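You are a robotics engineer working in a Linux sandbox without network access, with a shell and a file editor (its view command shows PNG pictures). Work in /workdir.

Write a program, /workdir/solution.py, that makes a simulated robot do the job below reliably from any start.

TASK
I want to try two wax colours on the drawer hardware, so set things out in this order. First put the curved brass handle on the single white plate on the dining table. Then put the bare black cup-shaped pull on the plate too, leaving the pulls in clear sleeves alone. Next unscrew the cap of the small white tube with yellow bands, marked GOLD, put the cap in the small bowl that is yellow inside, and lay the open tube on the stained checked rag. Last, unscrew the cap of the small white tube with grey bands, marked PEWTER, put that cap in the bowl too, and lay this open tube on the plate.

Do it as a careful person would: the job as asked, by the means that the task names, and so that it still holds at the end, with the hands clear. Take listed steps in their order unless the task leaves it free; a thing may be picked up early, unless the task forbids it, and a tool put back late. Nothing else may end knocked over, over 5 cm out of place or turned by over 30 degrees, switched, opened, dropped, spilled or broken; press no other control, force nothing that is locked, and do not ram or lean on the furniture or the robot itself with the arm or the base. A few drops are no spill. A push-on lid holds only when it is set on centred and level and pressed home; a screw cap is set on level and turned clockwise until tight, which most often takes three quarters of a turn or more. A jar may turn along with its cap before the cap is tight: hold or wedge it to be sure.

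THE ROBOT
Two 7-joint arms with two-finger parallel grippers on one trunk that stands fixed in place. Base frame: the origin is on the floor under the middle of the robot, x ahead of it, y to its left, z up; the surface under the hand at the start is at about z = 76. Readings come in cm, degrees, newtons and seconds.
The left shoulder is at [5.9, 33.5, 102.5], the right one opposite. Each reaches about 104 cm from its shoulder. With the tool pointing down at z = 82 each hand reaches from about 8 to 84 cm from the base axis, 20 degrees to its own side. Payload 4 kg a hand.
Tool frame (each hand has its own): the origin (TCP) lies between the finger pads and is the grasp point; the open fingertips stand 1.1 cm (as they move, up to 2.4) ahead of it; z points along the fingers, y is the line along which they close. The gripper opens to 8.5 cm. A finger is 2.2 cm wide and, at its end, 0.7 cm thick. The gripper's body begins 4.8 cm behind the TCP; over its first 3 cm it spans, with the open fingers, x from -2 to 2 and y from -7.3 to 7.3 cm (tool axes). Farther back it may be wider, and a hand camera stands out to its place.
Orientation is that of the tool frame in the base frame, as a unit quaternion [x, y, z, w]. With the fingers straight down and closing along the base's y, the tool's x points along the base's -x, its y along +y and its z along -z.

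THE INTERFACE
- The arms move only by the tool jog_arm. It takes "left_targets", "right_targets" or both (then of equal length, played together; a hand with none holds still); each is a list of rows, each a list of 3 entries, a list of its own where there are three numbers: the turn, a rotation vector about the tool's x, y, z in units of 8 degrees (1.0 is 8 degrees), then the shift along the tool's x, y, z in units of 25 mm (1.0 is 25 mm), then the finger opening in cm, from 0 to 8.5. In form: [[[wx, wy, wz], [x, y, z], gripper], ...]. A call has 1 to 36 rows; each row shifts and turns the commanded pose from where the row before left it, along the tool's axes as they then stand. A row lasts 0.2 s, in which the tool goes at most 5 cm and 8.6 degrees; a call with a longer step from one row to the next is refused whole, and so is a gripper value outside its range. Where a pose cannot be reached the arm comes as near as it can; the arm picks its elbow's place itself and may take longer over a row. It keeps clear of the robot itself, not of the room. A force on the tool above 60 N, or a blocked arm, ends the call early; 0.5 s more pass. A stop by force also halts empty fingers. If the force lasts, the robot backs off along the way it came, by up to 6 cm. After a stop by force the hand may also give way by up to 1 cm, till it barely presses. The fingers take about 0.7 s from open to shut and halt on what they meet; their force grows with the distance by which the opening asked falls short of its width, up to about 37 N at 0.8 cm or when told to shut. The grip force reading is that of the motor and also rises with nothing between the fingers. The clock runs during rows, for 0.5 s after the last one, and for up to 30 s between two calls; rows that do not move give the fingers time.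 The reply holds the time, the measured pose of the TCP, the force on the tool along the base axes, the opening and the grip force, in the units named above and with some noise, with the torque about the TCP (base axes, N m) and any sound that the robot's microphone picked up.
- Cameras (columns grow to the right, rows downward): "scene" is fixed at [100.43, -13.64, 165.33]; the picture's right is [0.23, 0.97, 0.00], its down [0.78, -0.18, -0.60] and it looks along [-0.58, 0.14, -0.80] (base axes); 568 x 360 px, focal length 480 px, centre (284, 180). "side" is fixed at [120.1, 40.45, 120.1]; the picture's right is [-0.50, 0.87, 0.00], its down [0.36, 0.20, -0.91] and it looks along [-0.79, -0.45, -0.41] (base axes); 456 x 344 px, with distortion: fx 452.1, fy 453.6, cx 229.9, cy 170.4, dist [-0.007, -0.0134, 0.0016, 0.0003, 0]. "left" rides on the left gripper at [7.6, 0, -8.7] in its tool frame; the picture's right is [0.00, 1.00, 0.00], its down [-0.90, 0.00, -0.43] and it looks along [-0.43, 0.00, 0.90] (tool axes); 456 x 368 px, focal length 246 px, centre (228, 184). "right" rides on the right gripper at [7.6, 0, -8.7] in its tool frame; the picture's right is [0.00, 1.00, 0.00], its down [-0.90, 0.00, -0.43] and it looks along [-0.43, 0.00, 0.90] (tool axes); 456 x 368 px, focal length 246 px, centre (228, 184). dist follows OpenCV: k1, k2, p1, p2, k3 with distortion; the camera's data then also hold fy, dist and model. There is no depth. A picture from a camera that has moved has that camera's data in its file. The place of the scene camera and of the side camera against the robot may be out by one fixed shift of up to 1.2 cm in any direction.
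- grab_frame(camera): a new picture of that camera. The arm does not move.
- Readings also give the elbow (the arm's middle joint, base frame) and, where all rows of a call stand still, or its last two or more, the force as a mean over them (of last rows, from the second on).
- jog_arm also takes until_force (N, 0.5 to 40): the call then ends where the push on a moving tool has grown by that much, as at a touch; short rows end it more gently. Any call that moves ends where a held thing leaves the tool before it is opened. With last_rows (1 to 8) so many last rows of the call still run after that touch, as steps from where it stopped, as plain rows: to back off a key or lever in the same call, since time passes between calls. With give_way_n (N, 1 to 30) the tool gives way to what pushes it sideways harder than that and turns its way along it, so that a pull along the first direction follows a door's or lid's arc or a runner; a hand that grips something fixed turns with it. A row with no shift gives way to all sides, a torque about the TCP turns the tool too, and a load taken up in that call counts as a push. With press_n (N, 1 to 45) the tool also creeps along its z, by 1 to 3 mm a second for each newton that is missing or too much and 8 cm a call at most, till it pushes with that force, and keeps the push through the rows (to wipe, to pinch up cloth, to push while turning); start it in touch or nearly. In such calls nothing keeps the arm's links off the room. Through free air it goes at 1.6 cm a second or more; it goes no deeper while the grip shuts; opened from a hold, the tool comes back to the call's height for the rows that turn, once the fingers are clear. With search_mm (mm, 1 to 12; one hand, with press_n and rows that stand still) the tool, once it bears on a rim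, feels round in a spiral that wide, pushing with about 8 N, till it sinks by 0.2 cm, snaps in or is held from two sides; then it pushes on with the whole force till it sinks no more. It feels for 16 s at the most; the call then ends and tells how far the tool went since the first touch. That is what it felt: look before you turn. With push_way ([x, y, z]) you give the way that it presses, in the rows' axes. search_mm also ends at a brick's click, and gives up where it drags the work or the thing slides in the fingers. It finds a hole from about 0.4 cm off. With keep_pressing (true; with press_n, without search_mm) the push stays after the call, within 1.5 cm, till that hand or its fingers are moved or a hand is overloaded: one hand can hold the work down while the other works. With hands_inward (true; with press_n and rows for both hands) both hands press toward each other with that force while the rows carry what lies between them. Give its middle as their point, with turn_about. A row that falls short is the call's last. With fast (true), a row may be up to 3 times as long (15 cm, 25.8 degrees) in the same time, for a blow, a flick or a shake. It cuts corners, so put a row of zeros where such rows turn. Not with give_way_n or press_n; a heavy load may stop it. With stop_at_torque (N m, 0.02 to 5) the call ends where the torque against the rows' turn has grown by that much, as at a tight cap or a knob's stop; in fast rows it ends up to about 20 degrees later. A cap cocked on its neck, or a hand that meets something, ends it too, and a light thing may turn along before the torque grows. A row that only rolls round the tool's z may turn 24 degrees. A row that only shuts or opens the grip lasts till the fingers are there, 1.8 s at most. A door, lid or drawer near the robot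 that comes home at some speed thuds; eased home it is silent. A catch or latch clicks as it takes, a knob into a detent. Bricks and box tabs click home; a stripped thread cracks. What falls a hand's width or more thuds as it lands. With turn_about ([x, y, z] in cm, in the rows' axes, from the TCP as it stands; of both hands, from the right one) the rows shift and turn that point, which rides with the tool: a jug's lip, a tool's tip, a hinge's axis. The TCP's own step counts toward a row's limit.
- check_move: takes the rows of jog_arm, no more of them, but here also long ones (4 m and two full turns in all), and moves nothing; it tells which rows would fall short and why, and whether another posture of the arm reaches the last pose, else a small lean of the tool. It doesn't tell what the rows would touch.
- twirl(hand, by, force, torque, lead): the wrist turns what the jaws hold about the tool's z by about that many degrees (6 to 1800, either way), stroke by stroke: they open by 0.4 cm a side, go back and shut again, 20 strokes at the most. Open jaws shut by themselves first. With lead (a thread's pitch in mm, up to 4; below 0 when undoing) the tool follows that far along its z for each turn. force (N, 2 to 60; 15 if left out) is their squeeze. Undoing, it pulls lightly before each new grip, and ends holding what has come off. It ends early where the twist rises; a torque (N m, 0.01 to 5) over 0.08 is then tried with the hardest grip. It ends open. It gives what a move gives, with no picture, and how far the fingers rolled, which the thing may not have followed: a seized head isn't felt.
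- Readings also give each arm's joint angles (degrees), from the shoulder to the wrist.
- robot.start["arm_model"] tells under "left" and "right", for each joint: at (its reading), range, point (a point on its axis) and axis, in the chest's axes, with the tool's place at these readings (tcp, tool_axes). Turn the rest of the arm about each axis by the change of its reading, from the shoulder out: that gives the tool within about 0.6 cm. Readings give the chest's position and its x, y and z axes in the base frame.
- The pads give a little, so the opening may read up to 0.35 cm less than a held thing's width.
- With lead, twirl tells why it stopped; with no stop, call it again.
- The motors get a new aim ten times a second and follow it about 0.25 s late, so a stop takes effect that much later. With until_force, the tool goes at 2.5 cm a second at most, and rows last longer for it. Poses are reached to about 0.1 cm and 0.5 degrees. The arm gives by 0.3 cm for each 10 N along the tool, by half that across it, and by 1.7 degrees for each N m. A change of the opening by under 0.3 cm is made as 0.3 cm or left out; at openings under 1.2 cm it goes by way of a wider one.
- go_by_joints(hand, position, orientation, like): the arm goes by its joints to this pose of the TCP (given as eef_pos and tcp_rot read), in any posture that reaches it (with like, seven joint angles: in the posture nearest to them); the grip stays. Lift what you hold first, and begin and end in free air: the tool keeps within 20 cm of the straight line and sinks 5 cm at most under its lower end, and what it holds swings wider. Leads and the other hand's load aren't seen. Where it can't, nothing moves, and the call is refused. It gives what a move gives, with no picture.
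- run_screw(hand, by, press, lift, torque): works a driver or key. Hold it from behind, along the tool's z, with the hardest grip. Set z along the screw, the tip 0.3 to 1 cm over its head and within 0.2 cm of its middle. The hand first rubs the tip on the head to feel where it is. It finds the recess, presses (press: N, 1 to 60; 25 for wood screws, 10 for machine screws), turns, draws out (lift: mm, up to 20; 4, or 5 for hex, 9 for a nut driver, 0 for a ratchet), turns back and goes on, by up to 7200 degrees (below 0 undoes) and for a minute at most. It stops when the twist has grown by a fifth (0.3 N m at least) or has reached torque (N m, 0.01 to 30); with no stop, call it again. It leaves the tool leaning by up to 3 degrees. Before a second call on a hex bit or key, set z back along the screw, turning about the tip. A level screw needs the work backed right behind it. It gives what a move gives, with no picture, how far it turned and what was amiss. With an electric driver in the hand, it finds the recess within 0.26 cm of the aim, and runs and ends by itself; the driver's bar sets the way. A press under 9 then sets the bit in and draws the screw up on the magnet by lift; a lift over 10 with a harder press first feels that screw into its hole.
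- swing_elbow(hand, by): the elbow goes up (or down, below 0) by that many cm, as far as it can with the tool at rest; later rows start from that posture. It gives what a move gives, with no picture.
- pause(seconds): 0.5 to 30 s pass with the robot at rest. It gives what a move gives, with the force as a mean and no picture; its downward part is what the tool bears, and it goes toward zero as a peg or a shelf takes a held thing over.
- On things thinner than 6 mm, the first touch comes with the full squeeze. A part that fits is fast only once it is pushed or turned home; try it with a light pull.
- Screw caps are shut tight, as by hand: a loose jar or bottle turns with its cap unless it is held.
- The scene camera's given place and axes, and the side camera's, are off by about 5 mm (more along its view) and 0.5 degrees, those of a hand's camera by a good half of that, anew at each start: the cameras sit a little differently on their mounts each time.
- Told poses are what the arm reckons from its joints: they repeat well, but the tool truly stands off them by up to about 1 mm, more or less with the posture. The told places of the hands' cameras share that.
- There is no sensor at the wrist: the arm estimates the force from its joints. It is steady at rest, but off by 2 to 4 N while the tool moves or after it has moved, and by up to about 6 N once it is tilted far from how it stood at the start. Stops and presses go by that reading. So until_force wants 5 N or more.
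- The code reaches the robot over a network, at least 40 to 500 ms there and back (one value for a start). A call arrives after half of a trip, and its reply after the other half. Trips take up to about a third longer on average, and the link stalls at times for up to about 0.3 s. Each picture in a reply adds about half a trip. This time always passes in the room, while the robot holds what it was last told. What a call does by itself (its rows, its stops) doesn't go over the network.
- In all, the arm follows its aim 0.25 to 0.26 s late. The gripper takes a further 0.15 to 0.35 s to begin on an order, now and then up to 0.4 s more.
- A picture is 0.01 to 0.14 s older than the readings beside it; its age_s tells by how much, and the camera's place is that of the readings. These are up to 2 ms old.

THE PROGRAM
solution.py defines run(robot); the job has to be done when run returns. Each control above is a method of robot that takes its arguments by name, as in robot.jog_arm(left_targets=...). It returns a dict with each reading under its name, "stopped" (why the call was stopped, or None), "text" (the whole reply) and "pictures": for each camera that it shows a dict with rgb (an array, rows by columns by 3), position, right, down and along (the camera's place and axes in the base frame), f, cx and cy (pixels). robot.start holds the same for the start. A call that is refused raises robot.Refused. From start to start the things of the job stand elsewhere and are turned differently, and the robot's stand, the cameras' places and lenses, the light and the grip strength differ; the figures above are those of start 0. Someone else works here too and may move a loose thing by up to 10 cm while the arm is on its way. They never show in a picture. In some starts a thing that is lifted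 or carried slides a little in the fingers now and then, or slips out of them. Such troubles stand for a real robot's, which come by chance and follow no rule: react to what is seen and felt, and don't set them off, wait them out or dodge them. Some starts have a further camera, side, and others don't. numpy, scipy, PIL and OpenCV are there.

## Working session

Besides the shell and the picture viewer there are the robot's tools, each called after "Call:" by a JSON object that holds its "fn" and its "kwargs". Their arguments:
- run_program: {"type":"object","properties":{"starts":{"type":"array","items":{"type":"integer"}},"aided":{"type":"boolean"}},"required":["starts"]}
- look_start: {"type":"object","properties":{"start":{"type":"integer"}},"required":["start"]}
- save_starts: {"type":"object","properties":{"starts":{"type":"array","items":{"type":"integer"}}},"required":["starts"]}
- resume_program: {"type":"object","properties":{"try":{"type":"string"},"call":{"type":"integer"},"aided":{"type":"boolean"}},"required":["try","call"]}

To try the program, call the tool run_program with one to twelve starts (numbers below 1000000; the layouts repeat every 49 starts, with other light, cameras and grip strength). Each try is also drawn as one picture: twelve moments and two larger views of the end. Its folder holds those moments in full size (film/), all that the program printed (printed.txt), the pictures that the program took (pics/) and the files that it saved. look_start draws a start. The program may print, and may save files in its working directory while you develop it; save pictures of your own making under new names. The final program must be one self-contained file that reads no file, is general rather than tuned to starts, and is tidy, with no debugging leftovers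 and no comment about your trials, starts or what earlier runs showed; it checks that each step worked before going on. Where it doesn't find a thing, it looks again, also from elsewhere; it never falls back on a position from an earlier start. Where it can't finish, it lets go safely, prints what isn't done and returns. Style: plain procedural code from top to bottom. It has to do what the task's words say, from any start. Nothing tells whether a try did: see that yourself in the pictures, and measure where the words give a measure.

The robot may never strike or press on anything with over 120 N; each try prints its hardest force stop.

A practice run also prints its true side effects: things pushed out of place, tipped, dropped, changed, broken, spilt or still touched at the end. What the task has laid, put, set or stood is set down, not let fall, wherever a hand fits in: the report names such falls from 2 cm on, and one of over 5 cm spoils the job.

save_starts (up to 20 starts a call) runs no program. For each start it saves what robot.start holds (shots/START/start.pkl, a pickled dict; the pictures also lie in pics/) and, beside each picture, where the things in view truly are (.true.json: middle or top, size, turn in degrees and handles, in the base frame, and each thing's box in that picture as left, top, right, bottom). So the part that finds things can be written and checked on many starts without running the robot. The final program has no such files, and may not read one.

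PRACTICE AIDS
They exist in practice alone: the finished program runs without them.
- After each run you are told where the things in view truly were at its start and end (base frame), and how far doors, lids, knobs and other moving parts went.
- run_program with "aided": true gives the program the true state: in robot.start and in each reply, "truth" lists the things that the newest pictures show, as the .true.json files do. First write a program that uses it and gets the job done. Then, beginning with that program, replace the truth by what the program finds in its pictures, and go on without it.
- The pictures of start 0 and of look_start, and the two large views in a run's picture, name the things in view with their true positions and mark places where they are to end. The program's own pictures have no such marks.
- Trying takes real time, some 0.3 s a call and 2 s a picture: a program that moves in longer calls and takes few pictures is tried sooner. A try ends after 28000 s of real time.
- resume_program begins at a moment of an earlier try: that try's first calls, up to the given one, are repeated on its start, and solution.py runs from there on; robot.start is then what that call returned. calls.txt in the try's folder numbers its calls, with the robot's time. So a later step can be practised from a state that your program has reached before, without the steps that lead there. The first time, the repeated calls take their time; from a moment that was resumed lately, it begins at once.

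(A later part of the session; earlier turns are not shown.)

```bash
cd /workdir; awk '/PIC .* carryto-rag/{n++} n>=1' runs/044_start197/log.txt | grep -v -E '^(SIGHTINGS|BANDS)' | cut -c1-175 | sed -n '1,62p' | sed -E 's/ q \[[^]]*\] e [0-9]+//'; echo ......; awk '/PIC .* carryto-rag/{n++} n>=6' runs/044_start197/log.txt | grep -v -E '^(SIGHTINGS|BANDS)' | cut -c1-190 | sed -n '1,48p'| sed -E 's/ q \[[^]]*\] e [0-9]+//'
```

```text
PIC 14 carryto-rag left
SEE rag (array([48.51, 15.96]), 148) true ([47.9, 18.0, 76.3], None, None)
  132.6 l 3 [45.8  11.19 84.51] 148 [-6.  4.] g 1.51 1.73 4.8 F [0.7, 2.2, -1.0] 
  134.7 l 6 [45.75 11.19 81.86] 148 [-6.  4.] g 1.51 1.73 5.5 F [1.0, -1.1, 0.4] 
  137.7 l 10 [45.77 11.21 78.98] 148 [-6.  4.] g 1.51 1.73 5.3 F [0.7, -0.9, 1.3] 
  139.6 l 3 [45.78 11.2  78.99] 148 [-6.  4.] g 2.93 2.92 0.0 F [0.8, -0.8, 1.6] 
  141.1 l 3 [46.09 11.   81.97] 148 [-6.  4.] g 2.93 2.92 0.0 F [0.7, -0.8, -0.3] 
  142.4 l 2 [46.09 11.   84.51] 148 [-6.  4.] g 2.93 2.92 0.0 F [0.9, 0.6, -0.8] 
SET_DOWN left True
  144.2 l 1 [46.45 10.76 85.49] 148 [-0.  0.] g 8.5 8.53 0.0 F [1.4, -0.3, 0.8] 
PIC 15 pickup-gold left
SEE gold (array([45.16, 12.  ]), 328) true ([45.7, 12.1, 76.7], -120.0, 85)
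  147.6 l 1 [45.88 11.58 85.77] 148 [ 0. -0.] g 4.2 4.21 0.0 F [1.5, -0.3, 0.5] 
  149.3 l 4 [45.79 11.56 82.26] 148 [-0.  0.] g 4.2 4.21 0.1 F [0.7, 0.3, -0.6] 
  151.6 l 7 [45.85 11.59 78.73] 148 [-0.  0.] g 4.2 4.21 0.1 F [1.8, 0.3, -0.1] 
  153.7 l 3 [45.86 11.58 78.78] 148 [0. 0.] g 3.0 3.0 0.0 F [1.9, 0.3, 0.1] 
  155.6 l 3 [45.86 11.58 78.78] 148 [0. 0.] g 2.28 2.27 0.0 F [1.9, 0.4, 0.0] 
  157.6 l 3 [45.86 11.58 78.78] 148 [0. 0.] g 3.0 3.0 0.1 F [1.8, 0.3, 0.0] 
  159.5 l 3 [45.86 11.57 78.8 ] 148 [0. 0.] g 2.07 2.32 4.4 F [1.9, 0.4, 0.4] 
  160.7 l 5 [45.86 11.55 81.82] 148 [-0.  0.] g 2.07 1.89 0.1 F [0.8, -0.4, 0.0] STOP stopped in row 3 (left hand): the held thing left the tool; the com
  162.2 l 3 [45.89 11.57 85.27] 148 [-0.  0.] g 2.07 2.19 0.1 F [1.9, -0.4, -0.6] 
  164.3 l 1 [45.73 11.59 85.44] 148 [-0. -0.] g 8.5 8.53 0.1 F [1.2, -0.4, 0.2] 
PIC 16 pickup-gold left
SEE gold (array([45.06, 11.7 ]), 332) true ([45.5, 11.9, 76.7], -116.0, 85)
  167.3 l 1 [45.85 11.3  85.65] 152 [ 0. -0.] g 4.2 4.24 0.2 F [0.7, 0.4, -1.3] 
  169.1 l 4 [45.8  11.34 82.13] 152 [-0.  0.] g 4.2 4.24 0.1 F [0.9, 0.2, -0.4] 
  171.6 l 8 [45.71 11.31 78.56] 152 [-0. -0.] g 4.2 4.24 0.0 F [0.5, -1.2, -0.2] 
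  173.5 l 3 [45.71 11.32 78.6 ] 152 [ 0. -0.] g 3.0 3.05 0.1 F [0.4, -1.1, -0.1] 
  175.4 l 3 [45.71 11.32 78.6 ] 152 [ 0. -0.] g 2.28 2.32 1.2 F [0.4, -1.1, -0.1] 
  177.4 l 3 [45.71 11.31 78.6 ] 152 [ 0. -0.] g 3.0 3.0 0.1 F [0.4, -1.2, -0.2] 
  179.1 l 3 [45.72 11.29 78.62] 152 [-0. -0.] g 2.12 2.35 5.6 F [0.5, -1.4, 0.3] 
  180.4 l 5 [45.79 11.37 81.65] 152 [ 0. -0.] g 2.12 2.08 0.0 F [2.0, -0.5, -0.7] STOP stopped in row 3 (left hand): the held thing left the tool; the co
  181.9 l 3 [45.75 11.28 85.14] 152 [ 0. -0.] g 2.12 2.08 0.2 F [1.0, 0.3, 0.3] 
  183.9 l 1 [45.73 11.36 85.44] 152 [-0.  0.] g 8.5 8.48 0.0 F [0.1, -0.4, 0.5] 
PIC 17 pickup-gold left
SEE gold (array([44.96, 11.5 ]), 338) true ([45.2, 11.7, 76.7], -111.0, 85)
  187.0 l 1 [45.74 11.2  85.49] 158 [-0. -0.] g 4.2 4.21 0.1 F [1.0, -0.3, 0.0] 
  188.7 l 4 [45.68 11.23 81.97] 158 [-0. -0.] g 4.2 4.21 0.1 F [-0.6, -0.5, 1.2] 
  191.0 l 7 [45.76 11.18 78.44] 158 [0. 0.] g 4.2 4.21 0.1 F [1.6, 0.3, 1.0] 
  193.0 l 3 [45.76 11.2  78.52] 158 [0. 0.] g 3.0 3.0 0.3 F [1.2, 1.1, 0.8] 
  194.9 l 3 [45.77 11.21 78.56] 158 [0. 0.] g 2.28 2.32 0.6 F [0.8, 1.7, 1.0] 
  197.0 l 3 [45.75 11.18 78.53] 158 [0. 0.] g 3.0 3.05 0.0 F [1.0, 1.2, 0.7] 
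  198.9 l 3 [45.76 11.19 78.56] 158 [0. 0.] g 2.12 2.27 3.1 F [1.6, 2.0, 1.2] 
  200.7 l 3 [45.75 11.17 78.5 ] 158 [0. 0.] g 3.0 3.05 0.0 F [1.1, 1.3, 1.2] 
  202.6 l 3 [45.76 11.18 78.55] 158 [0. 0.] g 2.07 2.32 6.8 F [1.3, 2.2, 1.2] 
  204.5 l 5 [45.75 11.31 84.98] 158 [-0. -0.] g 2.07 2.32 6.7 F [0.8, -0.2, -0.1] 
  206.2 l 3 [45.1  18.   88.97] 148 [0. 0.] g 2.07 2.32 6.1 F [0.4, 0.1, -0.3] 
PIC 18 carryto-rag left
SEE rag (array([47.81, 15.16]), 146) true ([47.5, 17.1, 76.3], None, None)
  209.1 l 4 [47.51  8.35 84.48] 148 [-6.  4.] g 2.07 2.32 7.2 F [2.5, 1.5, -0.4] 
  211.2 l 6 [47.39  8.52 81.91] 148 [-5.  4.] g 2.07 2.32 6.4 F [2.1, -0.8, -0.1] 
  214.4 l 11 [47.43  8.5  78.9 ] 148 [-6.  4.] g 2.07 2.32 6.0 F [0.6, 0.6, -0.1] 
  216.3 l 3 [47.44  8.49 78.93] 148 [-6.  4.] g 3.52 3.56 0.0 F [0.6, 0.7, 0.2] 
  217.8 l 3 [47.84  8.28 81.91] 148 [-6.  3.] g 3.52 3.56 0.1 F [0.7, -0.5, -0.3] 
  219.1 l 2 [47.81  8.24 84.52] 148 [-6.  3.] g 3.52 3.56 0.0 F [2.2, 0.6, -1.1] 
SET_DOWN left True
  221.1 l 1 [48.09  8.13 85.47] 148 [-0.  0.] g 8.5 8.53 0.1 F [1.0, -1.1, 0.3] 
PIC 19 pickup-gold left
SEE gold (array([46.61,  9.26]), 332) true ([46.8, 9.5, 76.7], -119.0, 85)
  224.2 l 1 [47.34  8.84 85.72] 152 [ 0. -0.] g 4.2 4.24 0.2 F [2.2, -0.2, -0.5] 
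  225.9 l 4 [47.3   8.89 82.31] 152 [ 0. -0.] g 4.2 4.24 0.0 F [1.7, 0.1, 1.3] 
  228.4 l 8 [47.29  8.86 78.7 ] 152 [ 0. -0.] g 4.2 4.24 0.0 F [1.1, -0.6, 1.0] 
......
PIC 29 carryto-rag left
SEE rag (array([46.41, 15.26]), 146) true ([47.1, 16.5, 76.3], None, None)
  409.6 l 2 [46.37 15.21 84.44] 146 [-6.  4.] g 2.07 2.27 5.8 F [0.3, -0.5, 0.1] 
  411.8 l 6 [46.48 15.29 81.9 ] 146 [-6.  3.] g 2.07 2.27 5.3 F [1.2, -0.1, 0.6] 
  414.9 l 11 [46.45 15.22 78.94] 146 [-6.  4.] g 2.07 2.27 5.0 F [1.4, -0.1, 0.2] 
  416.8 l 3 [46.45 15.23 78.93] 146 [-6.  4.] g 3.47 3.51 0.1 F [1.3, -0.4, 0.2] 
  418.3 l 3 [46.73 15.02 81.95] 146 [-6.  4.] g 3.47 3.51 0.1 F [0.8, -1.0, -0.1] 
  419.6 l 2 [46.71 15.   84.5 ] 146 [-6.  4.] g 3.47 3.51 0.1 F [0.9, -0.1, -0.6] 
SET_DOWN left True
  421.5 l 1 [47.06 14.89 85.45] 147 [ 0. -0.] g 8.5 8.53 0.0 F [1.2, 0.4, 0.9] 
PIC 30 pickup-gold left
SEE gold (array([45.51, 15.66]), 326) true ([45.9, 15.8, 76.9], -121.0, 86)
  424.5 l 1 [46.2  15.26 85.78] 146 [-0.  0.] g 4.2 4.24 0.0 F [2.4, -0.5, -0.2] 
  426.2 l 4 [46.07 15.16 82.23] 146 [-0.  0.] g 4.2 4.24 0.1 F [1.6, -1.7, 1.0] 
  428.5 l 7 [46.33 15.17 78.84] 146 [ 0. -0.] g 4.2 4.24 0.0 F [0.9, 0.6, -0.1] 
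  430.4 l 3 [46.33 15.17 78.85] 146 [ 0. -0.] g 3.0 3.05 0.2 F [1.0, 0.6, -0.2] 
  432.2 l 3 [46.33 15.17 78.85] 146 [ 0. -0.] g 2.28 2.27 0.1 F [0.9, 0.7, -0.2] 
  434.1 l 3 [46.33 15.17 78.85] 146 [ 0. -0.] g 3.0 2.97 0.1 F [0.9, 0.7, -0.2] 
  436.0 l 3 [46.33 15.17 78.87] 146 [ 0. -0.] g 2.07 2.27 4.3 F [1.0, 0.6, 0.2] 
  437.5 l 5 [46.19 15.18 83.39] 146 [ 0. -0.] g 2.07 2.08 0.0 F [1.5, -0.8, 0.7] STOP stopped in row 4 (left hand): the held thing left the tool; the commanded pose is 
  438.8 l 2 [46.13 15.23 85.29] 146 [ 0. -0.] g 2.07 2.08 0.0 F [1.1, -0.2, 0.8] 
  440.7 l 1 [46.22 15.2  85.47] 146 [-0.  0.] g 8.5 8.53 0.0 F [1.3, -0.3, -0.5] 
PIC 31 pickup-gold left
SEE gold (array([45.51, 15.96]), 332) true ([45.9, 16.1, 76.9], -117.0, 84)
  443.9 l 1 [46.23 15.57 85.65] 152 [ 0. -0.] g 4.2 4.24 0.1 F [0.8, -0.5, -1.0] 
  445.6 l 4 [46.17 15.58 82.11] 152 [-0.  0.] g 4.2 4.24 0.0 F [0.3, 0.1, 0.5] 
  448.0 l 7 [46.2  15.59 78.56] 152 [ 0. -0.] g 4.2 4.24 0.1 F [1.1, -1.3, 0.0] 
  454.3 l 3 [46.21 15.59 78.6 ] 152 [ 0. -0.] g 3.0 2.89 0.2 F [0.6, -1.2, 0.2] 
  456.2 l 3 [46.21 15.59 78.61] 152 [ 0. -0.] g 2.28 2.35 3.7 F [0.6, -1.2, 0.4] 
  458.1 l 3 [46.21 15.59 78.61] 152 [ 0. -0.] g 3.0 3.0 0.0 F [0.6, -1.2, 0.1] 
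  461.0 l 3 [46.22 15.6  78.63] 152 [ 0. -0.] g 2.15 2.35 6.0 F [0.6, -1.2, 0.2] 
  463.0 l 5 [46.27 15.59 85.17] 152 [ 0. -0.] g 2.15 2.35 5.8 F [1.5, -1.5, -0.3] 
  464.6 l 2 [43.12 17.45 88.93] 146 [-0.  0.] g 2.15 2.35 6.3 F [1.7, -1.4, -1.5] 
PIC 32 carryto-rag left
SEE rag (array([45.41, 13.36]), 170) true ([43.8, 15.1, 76.3], None, None)
  467.3 l 3 [41.63 13.96 89.02] 170 [ 0. -0.] g 2.15 2.35 6.2 F [2.8, 1.0, -0.1] 
PIC 33 carryto-rag left
SEE rag (array([44.91, 13.36]), 168) true ([43.8, 15.1, 76.3], None, None)
  469.8 l 2 [44.89 13.4  84.42] 170 [-7.  1.] g 2.15 2.35 6.3 F [1.8, -0.5, -0.8] 
  471.8 l 5 [44.91 13.39 82.2 ] 170 [-7.  1.] g 2.15 2.35 5.4 F [1.6, -1.0, 0.4] 
  474.9 l 11 [44.88 13.38 79.27] 170 [-7.  1.] g 2.15 2.35 6.0 F [0.2, -1.1, -1.1] 
  476.8 l 3 [44.89 13.38 79.29] 170 [-7.  1.] g 3.55 3.56 0.0 F [0.1, -1.1, -0.8] 
  478.3 l 3 [45.29 13.29 82.28] 170 [-7.  1.] g 3.55 3.56 0.2 F [0.8, -0.4, -1.6] 
  479.7 l 2 [45.25 13.32 84.52] 170 [-7.  1.] g 3.55 3.56 0.1 F [1.6, -0.3, -1.0] 
SET_DOWN left True
  481.5 l 2 [41.01 14.07 88.94] 170 [0. 0.] g 8.5 8.53 0.1 F [3.3, 0.1, -0.8] 
PIC 34 laytube-gold left
SEE rag (array([43.81, 13.66]), 166) true ([43.8, 15.1, 76.3], None, None)
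```

```bash
cd /workdir/dev; cat p1_motion.py p2_vision.py p3_task.py > ../solution.py; cd ..; awk 'length>120' solution.py; python -m py_compile solution.py && echo compiled; grep -n -E 'truth|open\(|pickle|DEV' solution.py; md5sum solution.py; diff <(cat dev/p1_motion_v42.py dev/p2_vision_v42.py dev/p3_task_v42.py) solution.py
```

```text
compiled
3b2a4cc208af163e7f3c0909c6bc363b  solution.py
237a238,239
> CAPPED = mirrored(chain(*BODY, (3.0, 0, 1.1, 0.65), (3.75, 0, 1.2, 0.78)))
> UNCAPPED = mirrored(chain(*BODY, (3.0, 0, 1.1, 0.4), (3.5, 0, 1.2, 0.4)))
240,241c242
< TUBE = [("white", mirrored(chain(*BODY, (3.0, 0, 1.1, 0.65), (3.75, 0, 1.2, 0.78))), 0.8, 0.52, 0.85),
<         ("white", mirrored(chain(*BODY, (3.0, 0, 1.1, 0.4), (3.5, 0, 1.2, 0.4))), 0.8, 0.55, 0.85)]
---
> TUBE = [("white", CAPPED, 0.8, 0.52, 0.85), ("white", UNCAPPED, 0.8, 0.55, 0.85)]
247c248
<     "gold": TUBE,
---
>     "gold": TUBE + [("ivory", UNCAPPED, 0.8, 0.36, 0.85)],
314a316
>     warmth = (red - blue) / np.sqrt(green + 10)
322,323c324,326
<     picture = dict(picture, grey=green, yellowness=yellowness, warmth=(red - blue) / np.sqrt(green + 10),
<                    white=white, pale=white * (1 - brass), light=np.maximum(white, brass), china=1 - dark - brass,
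---
>     light = np.maximum(white, brass)
>     picture = dict(picture, grey=green, yellowness=yellowness, warmth=warmth, ivory=light * ramp(warmth, -1.1, -0.4),
>                    white=white, pale=white * (1 - brass), light=light, china=1 - dark - brass,
426a430,431
>     if colour == "ivory":  # sets the gold tube off from the bluish white rag
>         return known_at("rag", centre, 13) and bands(picture, "yellowness", centre, angle) > 2.0
616,617c621,622
<         if by_the_rag(point) and misses < 4:
<             point = point + 0.6 * UP  # keeps the cloth out of the pinch
---
>         if by_the_rag(point):  # a higher grasp keeps the cloth out of the pinch
>             point = point + max(0.0, (0.3 if name in TUBES else 0.6) - 0.15 * misses) * UP
```

Call:
{"fn": "run_program", "kwargs": {"starts": [159,181]}}

```text
start 159: the program ran to its end; ended at 330 s after 168 calls; force stops 0; side effects: none; picture: runs/045_start159/film.png
truly, at the start (base frame, cm): curved brass handle middle [50.2, 10.6, 76.5], turned 3.0 degrees; tea plate middle [30.6, 0.7, 77.0], turned -175.0 degrees; cup pull middle [59.5, 21.7, 77.1], turned 32.0 degrees; gold wax tube middle [46.6, -8.6, 76.7], turned 110.0 degrees; small bowl middle [34.9, -44.2, 78.3], turned -88.0 degrees; checked rag middle [42.9, 28.0, 76.3], its own corners [[37.8, 36.7, 76.8], [35.5, 26.0, 76.3], [52.8, 20.3, 76.1], [53.7, 24.9, 76.6]], 100% lying open; pewter wax tube middle [45.3, -19.0, 76.7], turned 120.0 degrees; tube cap middle [48.5, -17.1, 77.2], turned 120.0 degrees; tube cap middle [50.1, -7.3, 77.2], turned 110.0 degrees; pull sleeve middle [61.9, -19.3, 77.0], its own corners [[65.4, -11.6, 76.8], [56.2, -12.8, 76.4], [59.2, -27.1, 77.0], [67.3, -25.7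, 77.0]], 92% lying open; wrapped cup pull middle [62.2, -20.4, 77.2], turned 100.0 degrees; pull sleeve middle [62.7, -1.8, 77.0], its own corners [[55.8, -6.7, 76.9], [64.4, -10.3, 76.4], [69.0, 3.6, 77.0], [61.2, 6.4, 77.0]], 93% lying open; wrapped cup pull middle [63.0, -0.7, 77.2], turned -110.0 degrees; empty sleeve middle [56.0, -37.8, 76.1], its own corners [[52.7, -46.2, 76.2], [61.9, -44.5, 76.3], [59.2, -29.8, 76.1], [50.2, -31.4, 76.3]], 100% lying open; pull sleeve middle [73.2, -35.0, 77.0], its own corners [[65.3, -32.2, 76.8], [67.3, -41.4, 76.4], [81.3, -37.1, 77.0], [79.2, -29.2, 77.1]], 92% lying open; wrapped cup pull middle [74.3, -34.7, 77.2], turned -165.0 degrees
truly, at the end (base frame, cm): curved brass handle middle [35.5, 1.1, 78.1], turned -90.0 degrees; tea plate middle [30.6, 0.7, 77.0], turned -175.0 degrees; cup pull middle [27.8, 0.4, 77.6], turned 96.0 degrees; gold wax tube middle [43.3, 26.9, 76.9], turned -116.0 degrees; small bowl middle [34.9, -44.2, 78.3], turned -88.0 degrees; checked rag middle [43.0, 28.0, 76.3], its own corners [[37.8, 36.6, 76.9], [35.5, 26.0, 76.2], [52.8, 20.3, 76.1], [53.7, 24.9, 76.7]], 100% lying open; pewter wax tube middle [33.6, 0.9, 77.2], turned -174.0 degrees; tube cap middle [35.8, -43.3, 77.4], turned -140.0 degrees; tube cap middle [33.8, -45.0, 77.4], turned -142.0 degrees; empty sleeve middle [56.0, -37.8, 76.1], its own corners [[52.7, -46.2, 76.2], [61.9, -44.5, 76.3], [59.2, -29.8, 76.1], [50.2, -31.4, 76.3]], 100% lying open; wrapped cup pull middle [62.2, -20.4, 77.2], turned 100.0 degrees; pull sleeve middle [61.9, -19.3, 77.0], its own corners [[65.4, -11.6, 76.8], [56.2, -12.8, 76.4], [59.2, -27.1, 77.0], [67.3, -25.7, 77.0]], 92% lying open; pull sleeve middle [73.2, -35.0, 77.0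], its own corners [[65.3, -32.2, 76.8], [67.3, -41.4, 76.4], [81.3, -37.1, 77.0], [79.2, -29.2, 77.1]], 92% lying open; wrapped cup pull middle [74.3, -34.7, 77.2], turned -165.0 degrees; machine screw middle [69.7, -53.1, 76.3], turned -20.0 degrees; machine screw middle [69.8, -56.4, 76.3], turned 8.0 degrees

start 181: the program ran to its end; ended at 314 s after 170 calls; force stops 0; side effects: none; picture: runs/045_start181/film.png
truly, at the start (base frame, cm): curved brass handle middle [73.5, -10.5, 76.5], turned 97.0 degrees; tea plate middle [31.8, 2.2, 77.0], turned -15.0 degrees; cup pull middle [59.0, 13.1, 77.1], turned 57.0 degrees; gold wax tube middle [46.6, -13.6, 76.7], turned 110.0 degrees; small bowl middle [37.5, -42.2, 78.3], turned -150.0 degrees; checked rag middle [42.9, 23.0, 76.3], its own corners [[37.8, 31.7, 76.8], [35.5, 21.0, 76.3], [52.8, 15.3, 76.1], [53.7, 19.9, 76.6]], 100% lying open; pewter wax tube middle [45.3, -24.0, 76.7], turned 120.0 degrees; tube cap middle [48.5, -22.1, 77.2], turned 120.0 degrees; tube cap middle [50.1, -12.3, 77.2], turned 110.0 degrees; pull sleeve middle [61.9, -24.3, 77.0], its own corners [[65.4, -16.6, 76.8], [56.2, -17.8, 76.4], [59.2, -32.1, 77.0], [67.3, -30.7, 77.0]], 92% lying open; wrapped cup pull middle [62.2, -25.4, 77.2], turned 100.0 degrees; pull sleeve middle [62.7, -6.8, 77.0], its own corners [[55.8, -11.7, 76.9], [64.4, -15.3, 76.4], [69.0, -1.4, 77.0], [61.2, 1.4, 77.0]], 93% lying open; empty sleeve middle [56.0, -42.8, 76.1], its own corners [[52.7, -51.2, 76.2], [61.9, -49.5, 76.3], [59.2, -34.8, 76.1], [50.2, -36.4, 76.3]], 100% lying open; wrapped cup pull middle [63.0, -5.7, 77.2], turned -110.0 degrees; machine screw middle [75.2, 9.5, 76.4], turned 37.0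 degrees; machine screw middle [75.8, 9.2, 76.4], turned -142.0 degrees
truly, at the end (base frame, cm): curved brass handle middle [36.5, 2.4, 78.0], turned -90.0 degrees; tea plate middle [31.8, 2.2, 77.0], turned -15.0 degrees; cup pull middle [28.7, 2.5, 77.6], turned 85.0 degrees; gold wax tube middle [44.0, 22.1, 76.9], turned -120.0 degrees; small bowl middle [37.5, -42.2, 78.3], turned -150.0 degrees; checked rag middle [42.9, 23.0, 76.3], its own corners [[37.8, 31.6, 76.9], [35.5, 21.0, 76.3], [52.8, 15.3, 76.1], [53.7, 19.9, 76.7]], 100% lying open; pewter wax tube middle [34.1, 2.1, 77.2], turned -175.0 degrees; tube cap middle [38.2, -41.2, 77.4], turned -137.0 degrees; tube cap middle [36.4, -43.1, 77.4], turned -142.0 degrees; empty sleeve middle [56.0, -42.8, 76.1], its own corners [[52.7, -51.2, 76.2], [61.9, -49.5, 76.3], [59.2, -34.8, 76.1], [50.2, -36.4, 76.3]], 100% lying open; wrapped cup pull middle [62.2, -25.4, 77.2], turned 100.0 degrees; pull sleeve middle [61.9, -24.3, 77.0], its own corners [[65.4, -16.6, 76.8], [56.2, -17.8, 76.4], [59.2, -32.1, 77.0], [67.3, -30.7, 77.0]], 92% lying open; pull sleeve middle [73.2, -40.0, 77.0], its own corners [[65.3, -37.2, 76.8], [67.3, -46.4, 76.4], [81.3, -42.1, 77.0], [79.2, -34.2, 77.1]], 92% lying open; wrapped cup pull middle [74.3, -39.7, 77.2], turned -165.0 degrees; pull sleeve middle [62.7, -6.8, 77.0], its own corners [[55.8, -11.7, 76.9], [64.4, -15.3, 76.4], [69.0, -1.4, 77.0], [61.2, 1.4, 77.0]], 93% lying open; machine screw middle [69.7, -58.1, 76.3], turned -20.0 degrees
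```

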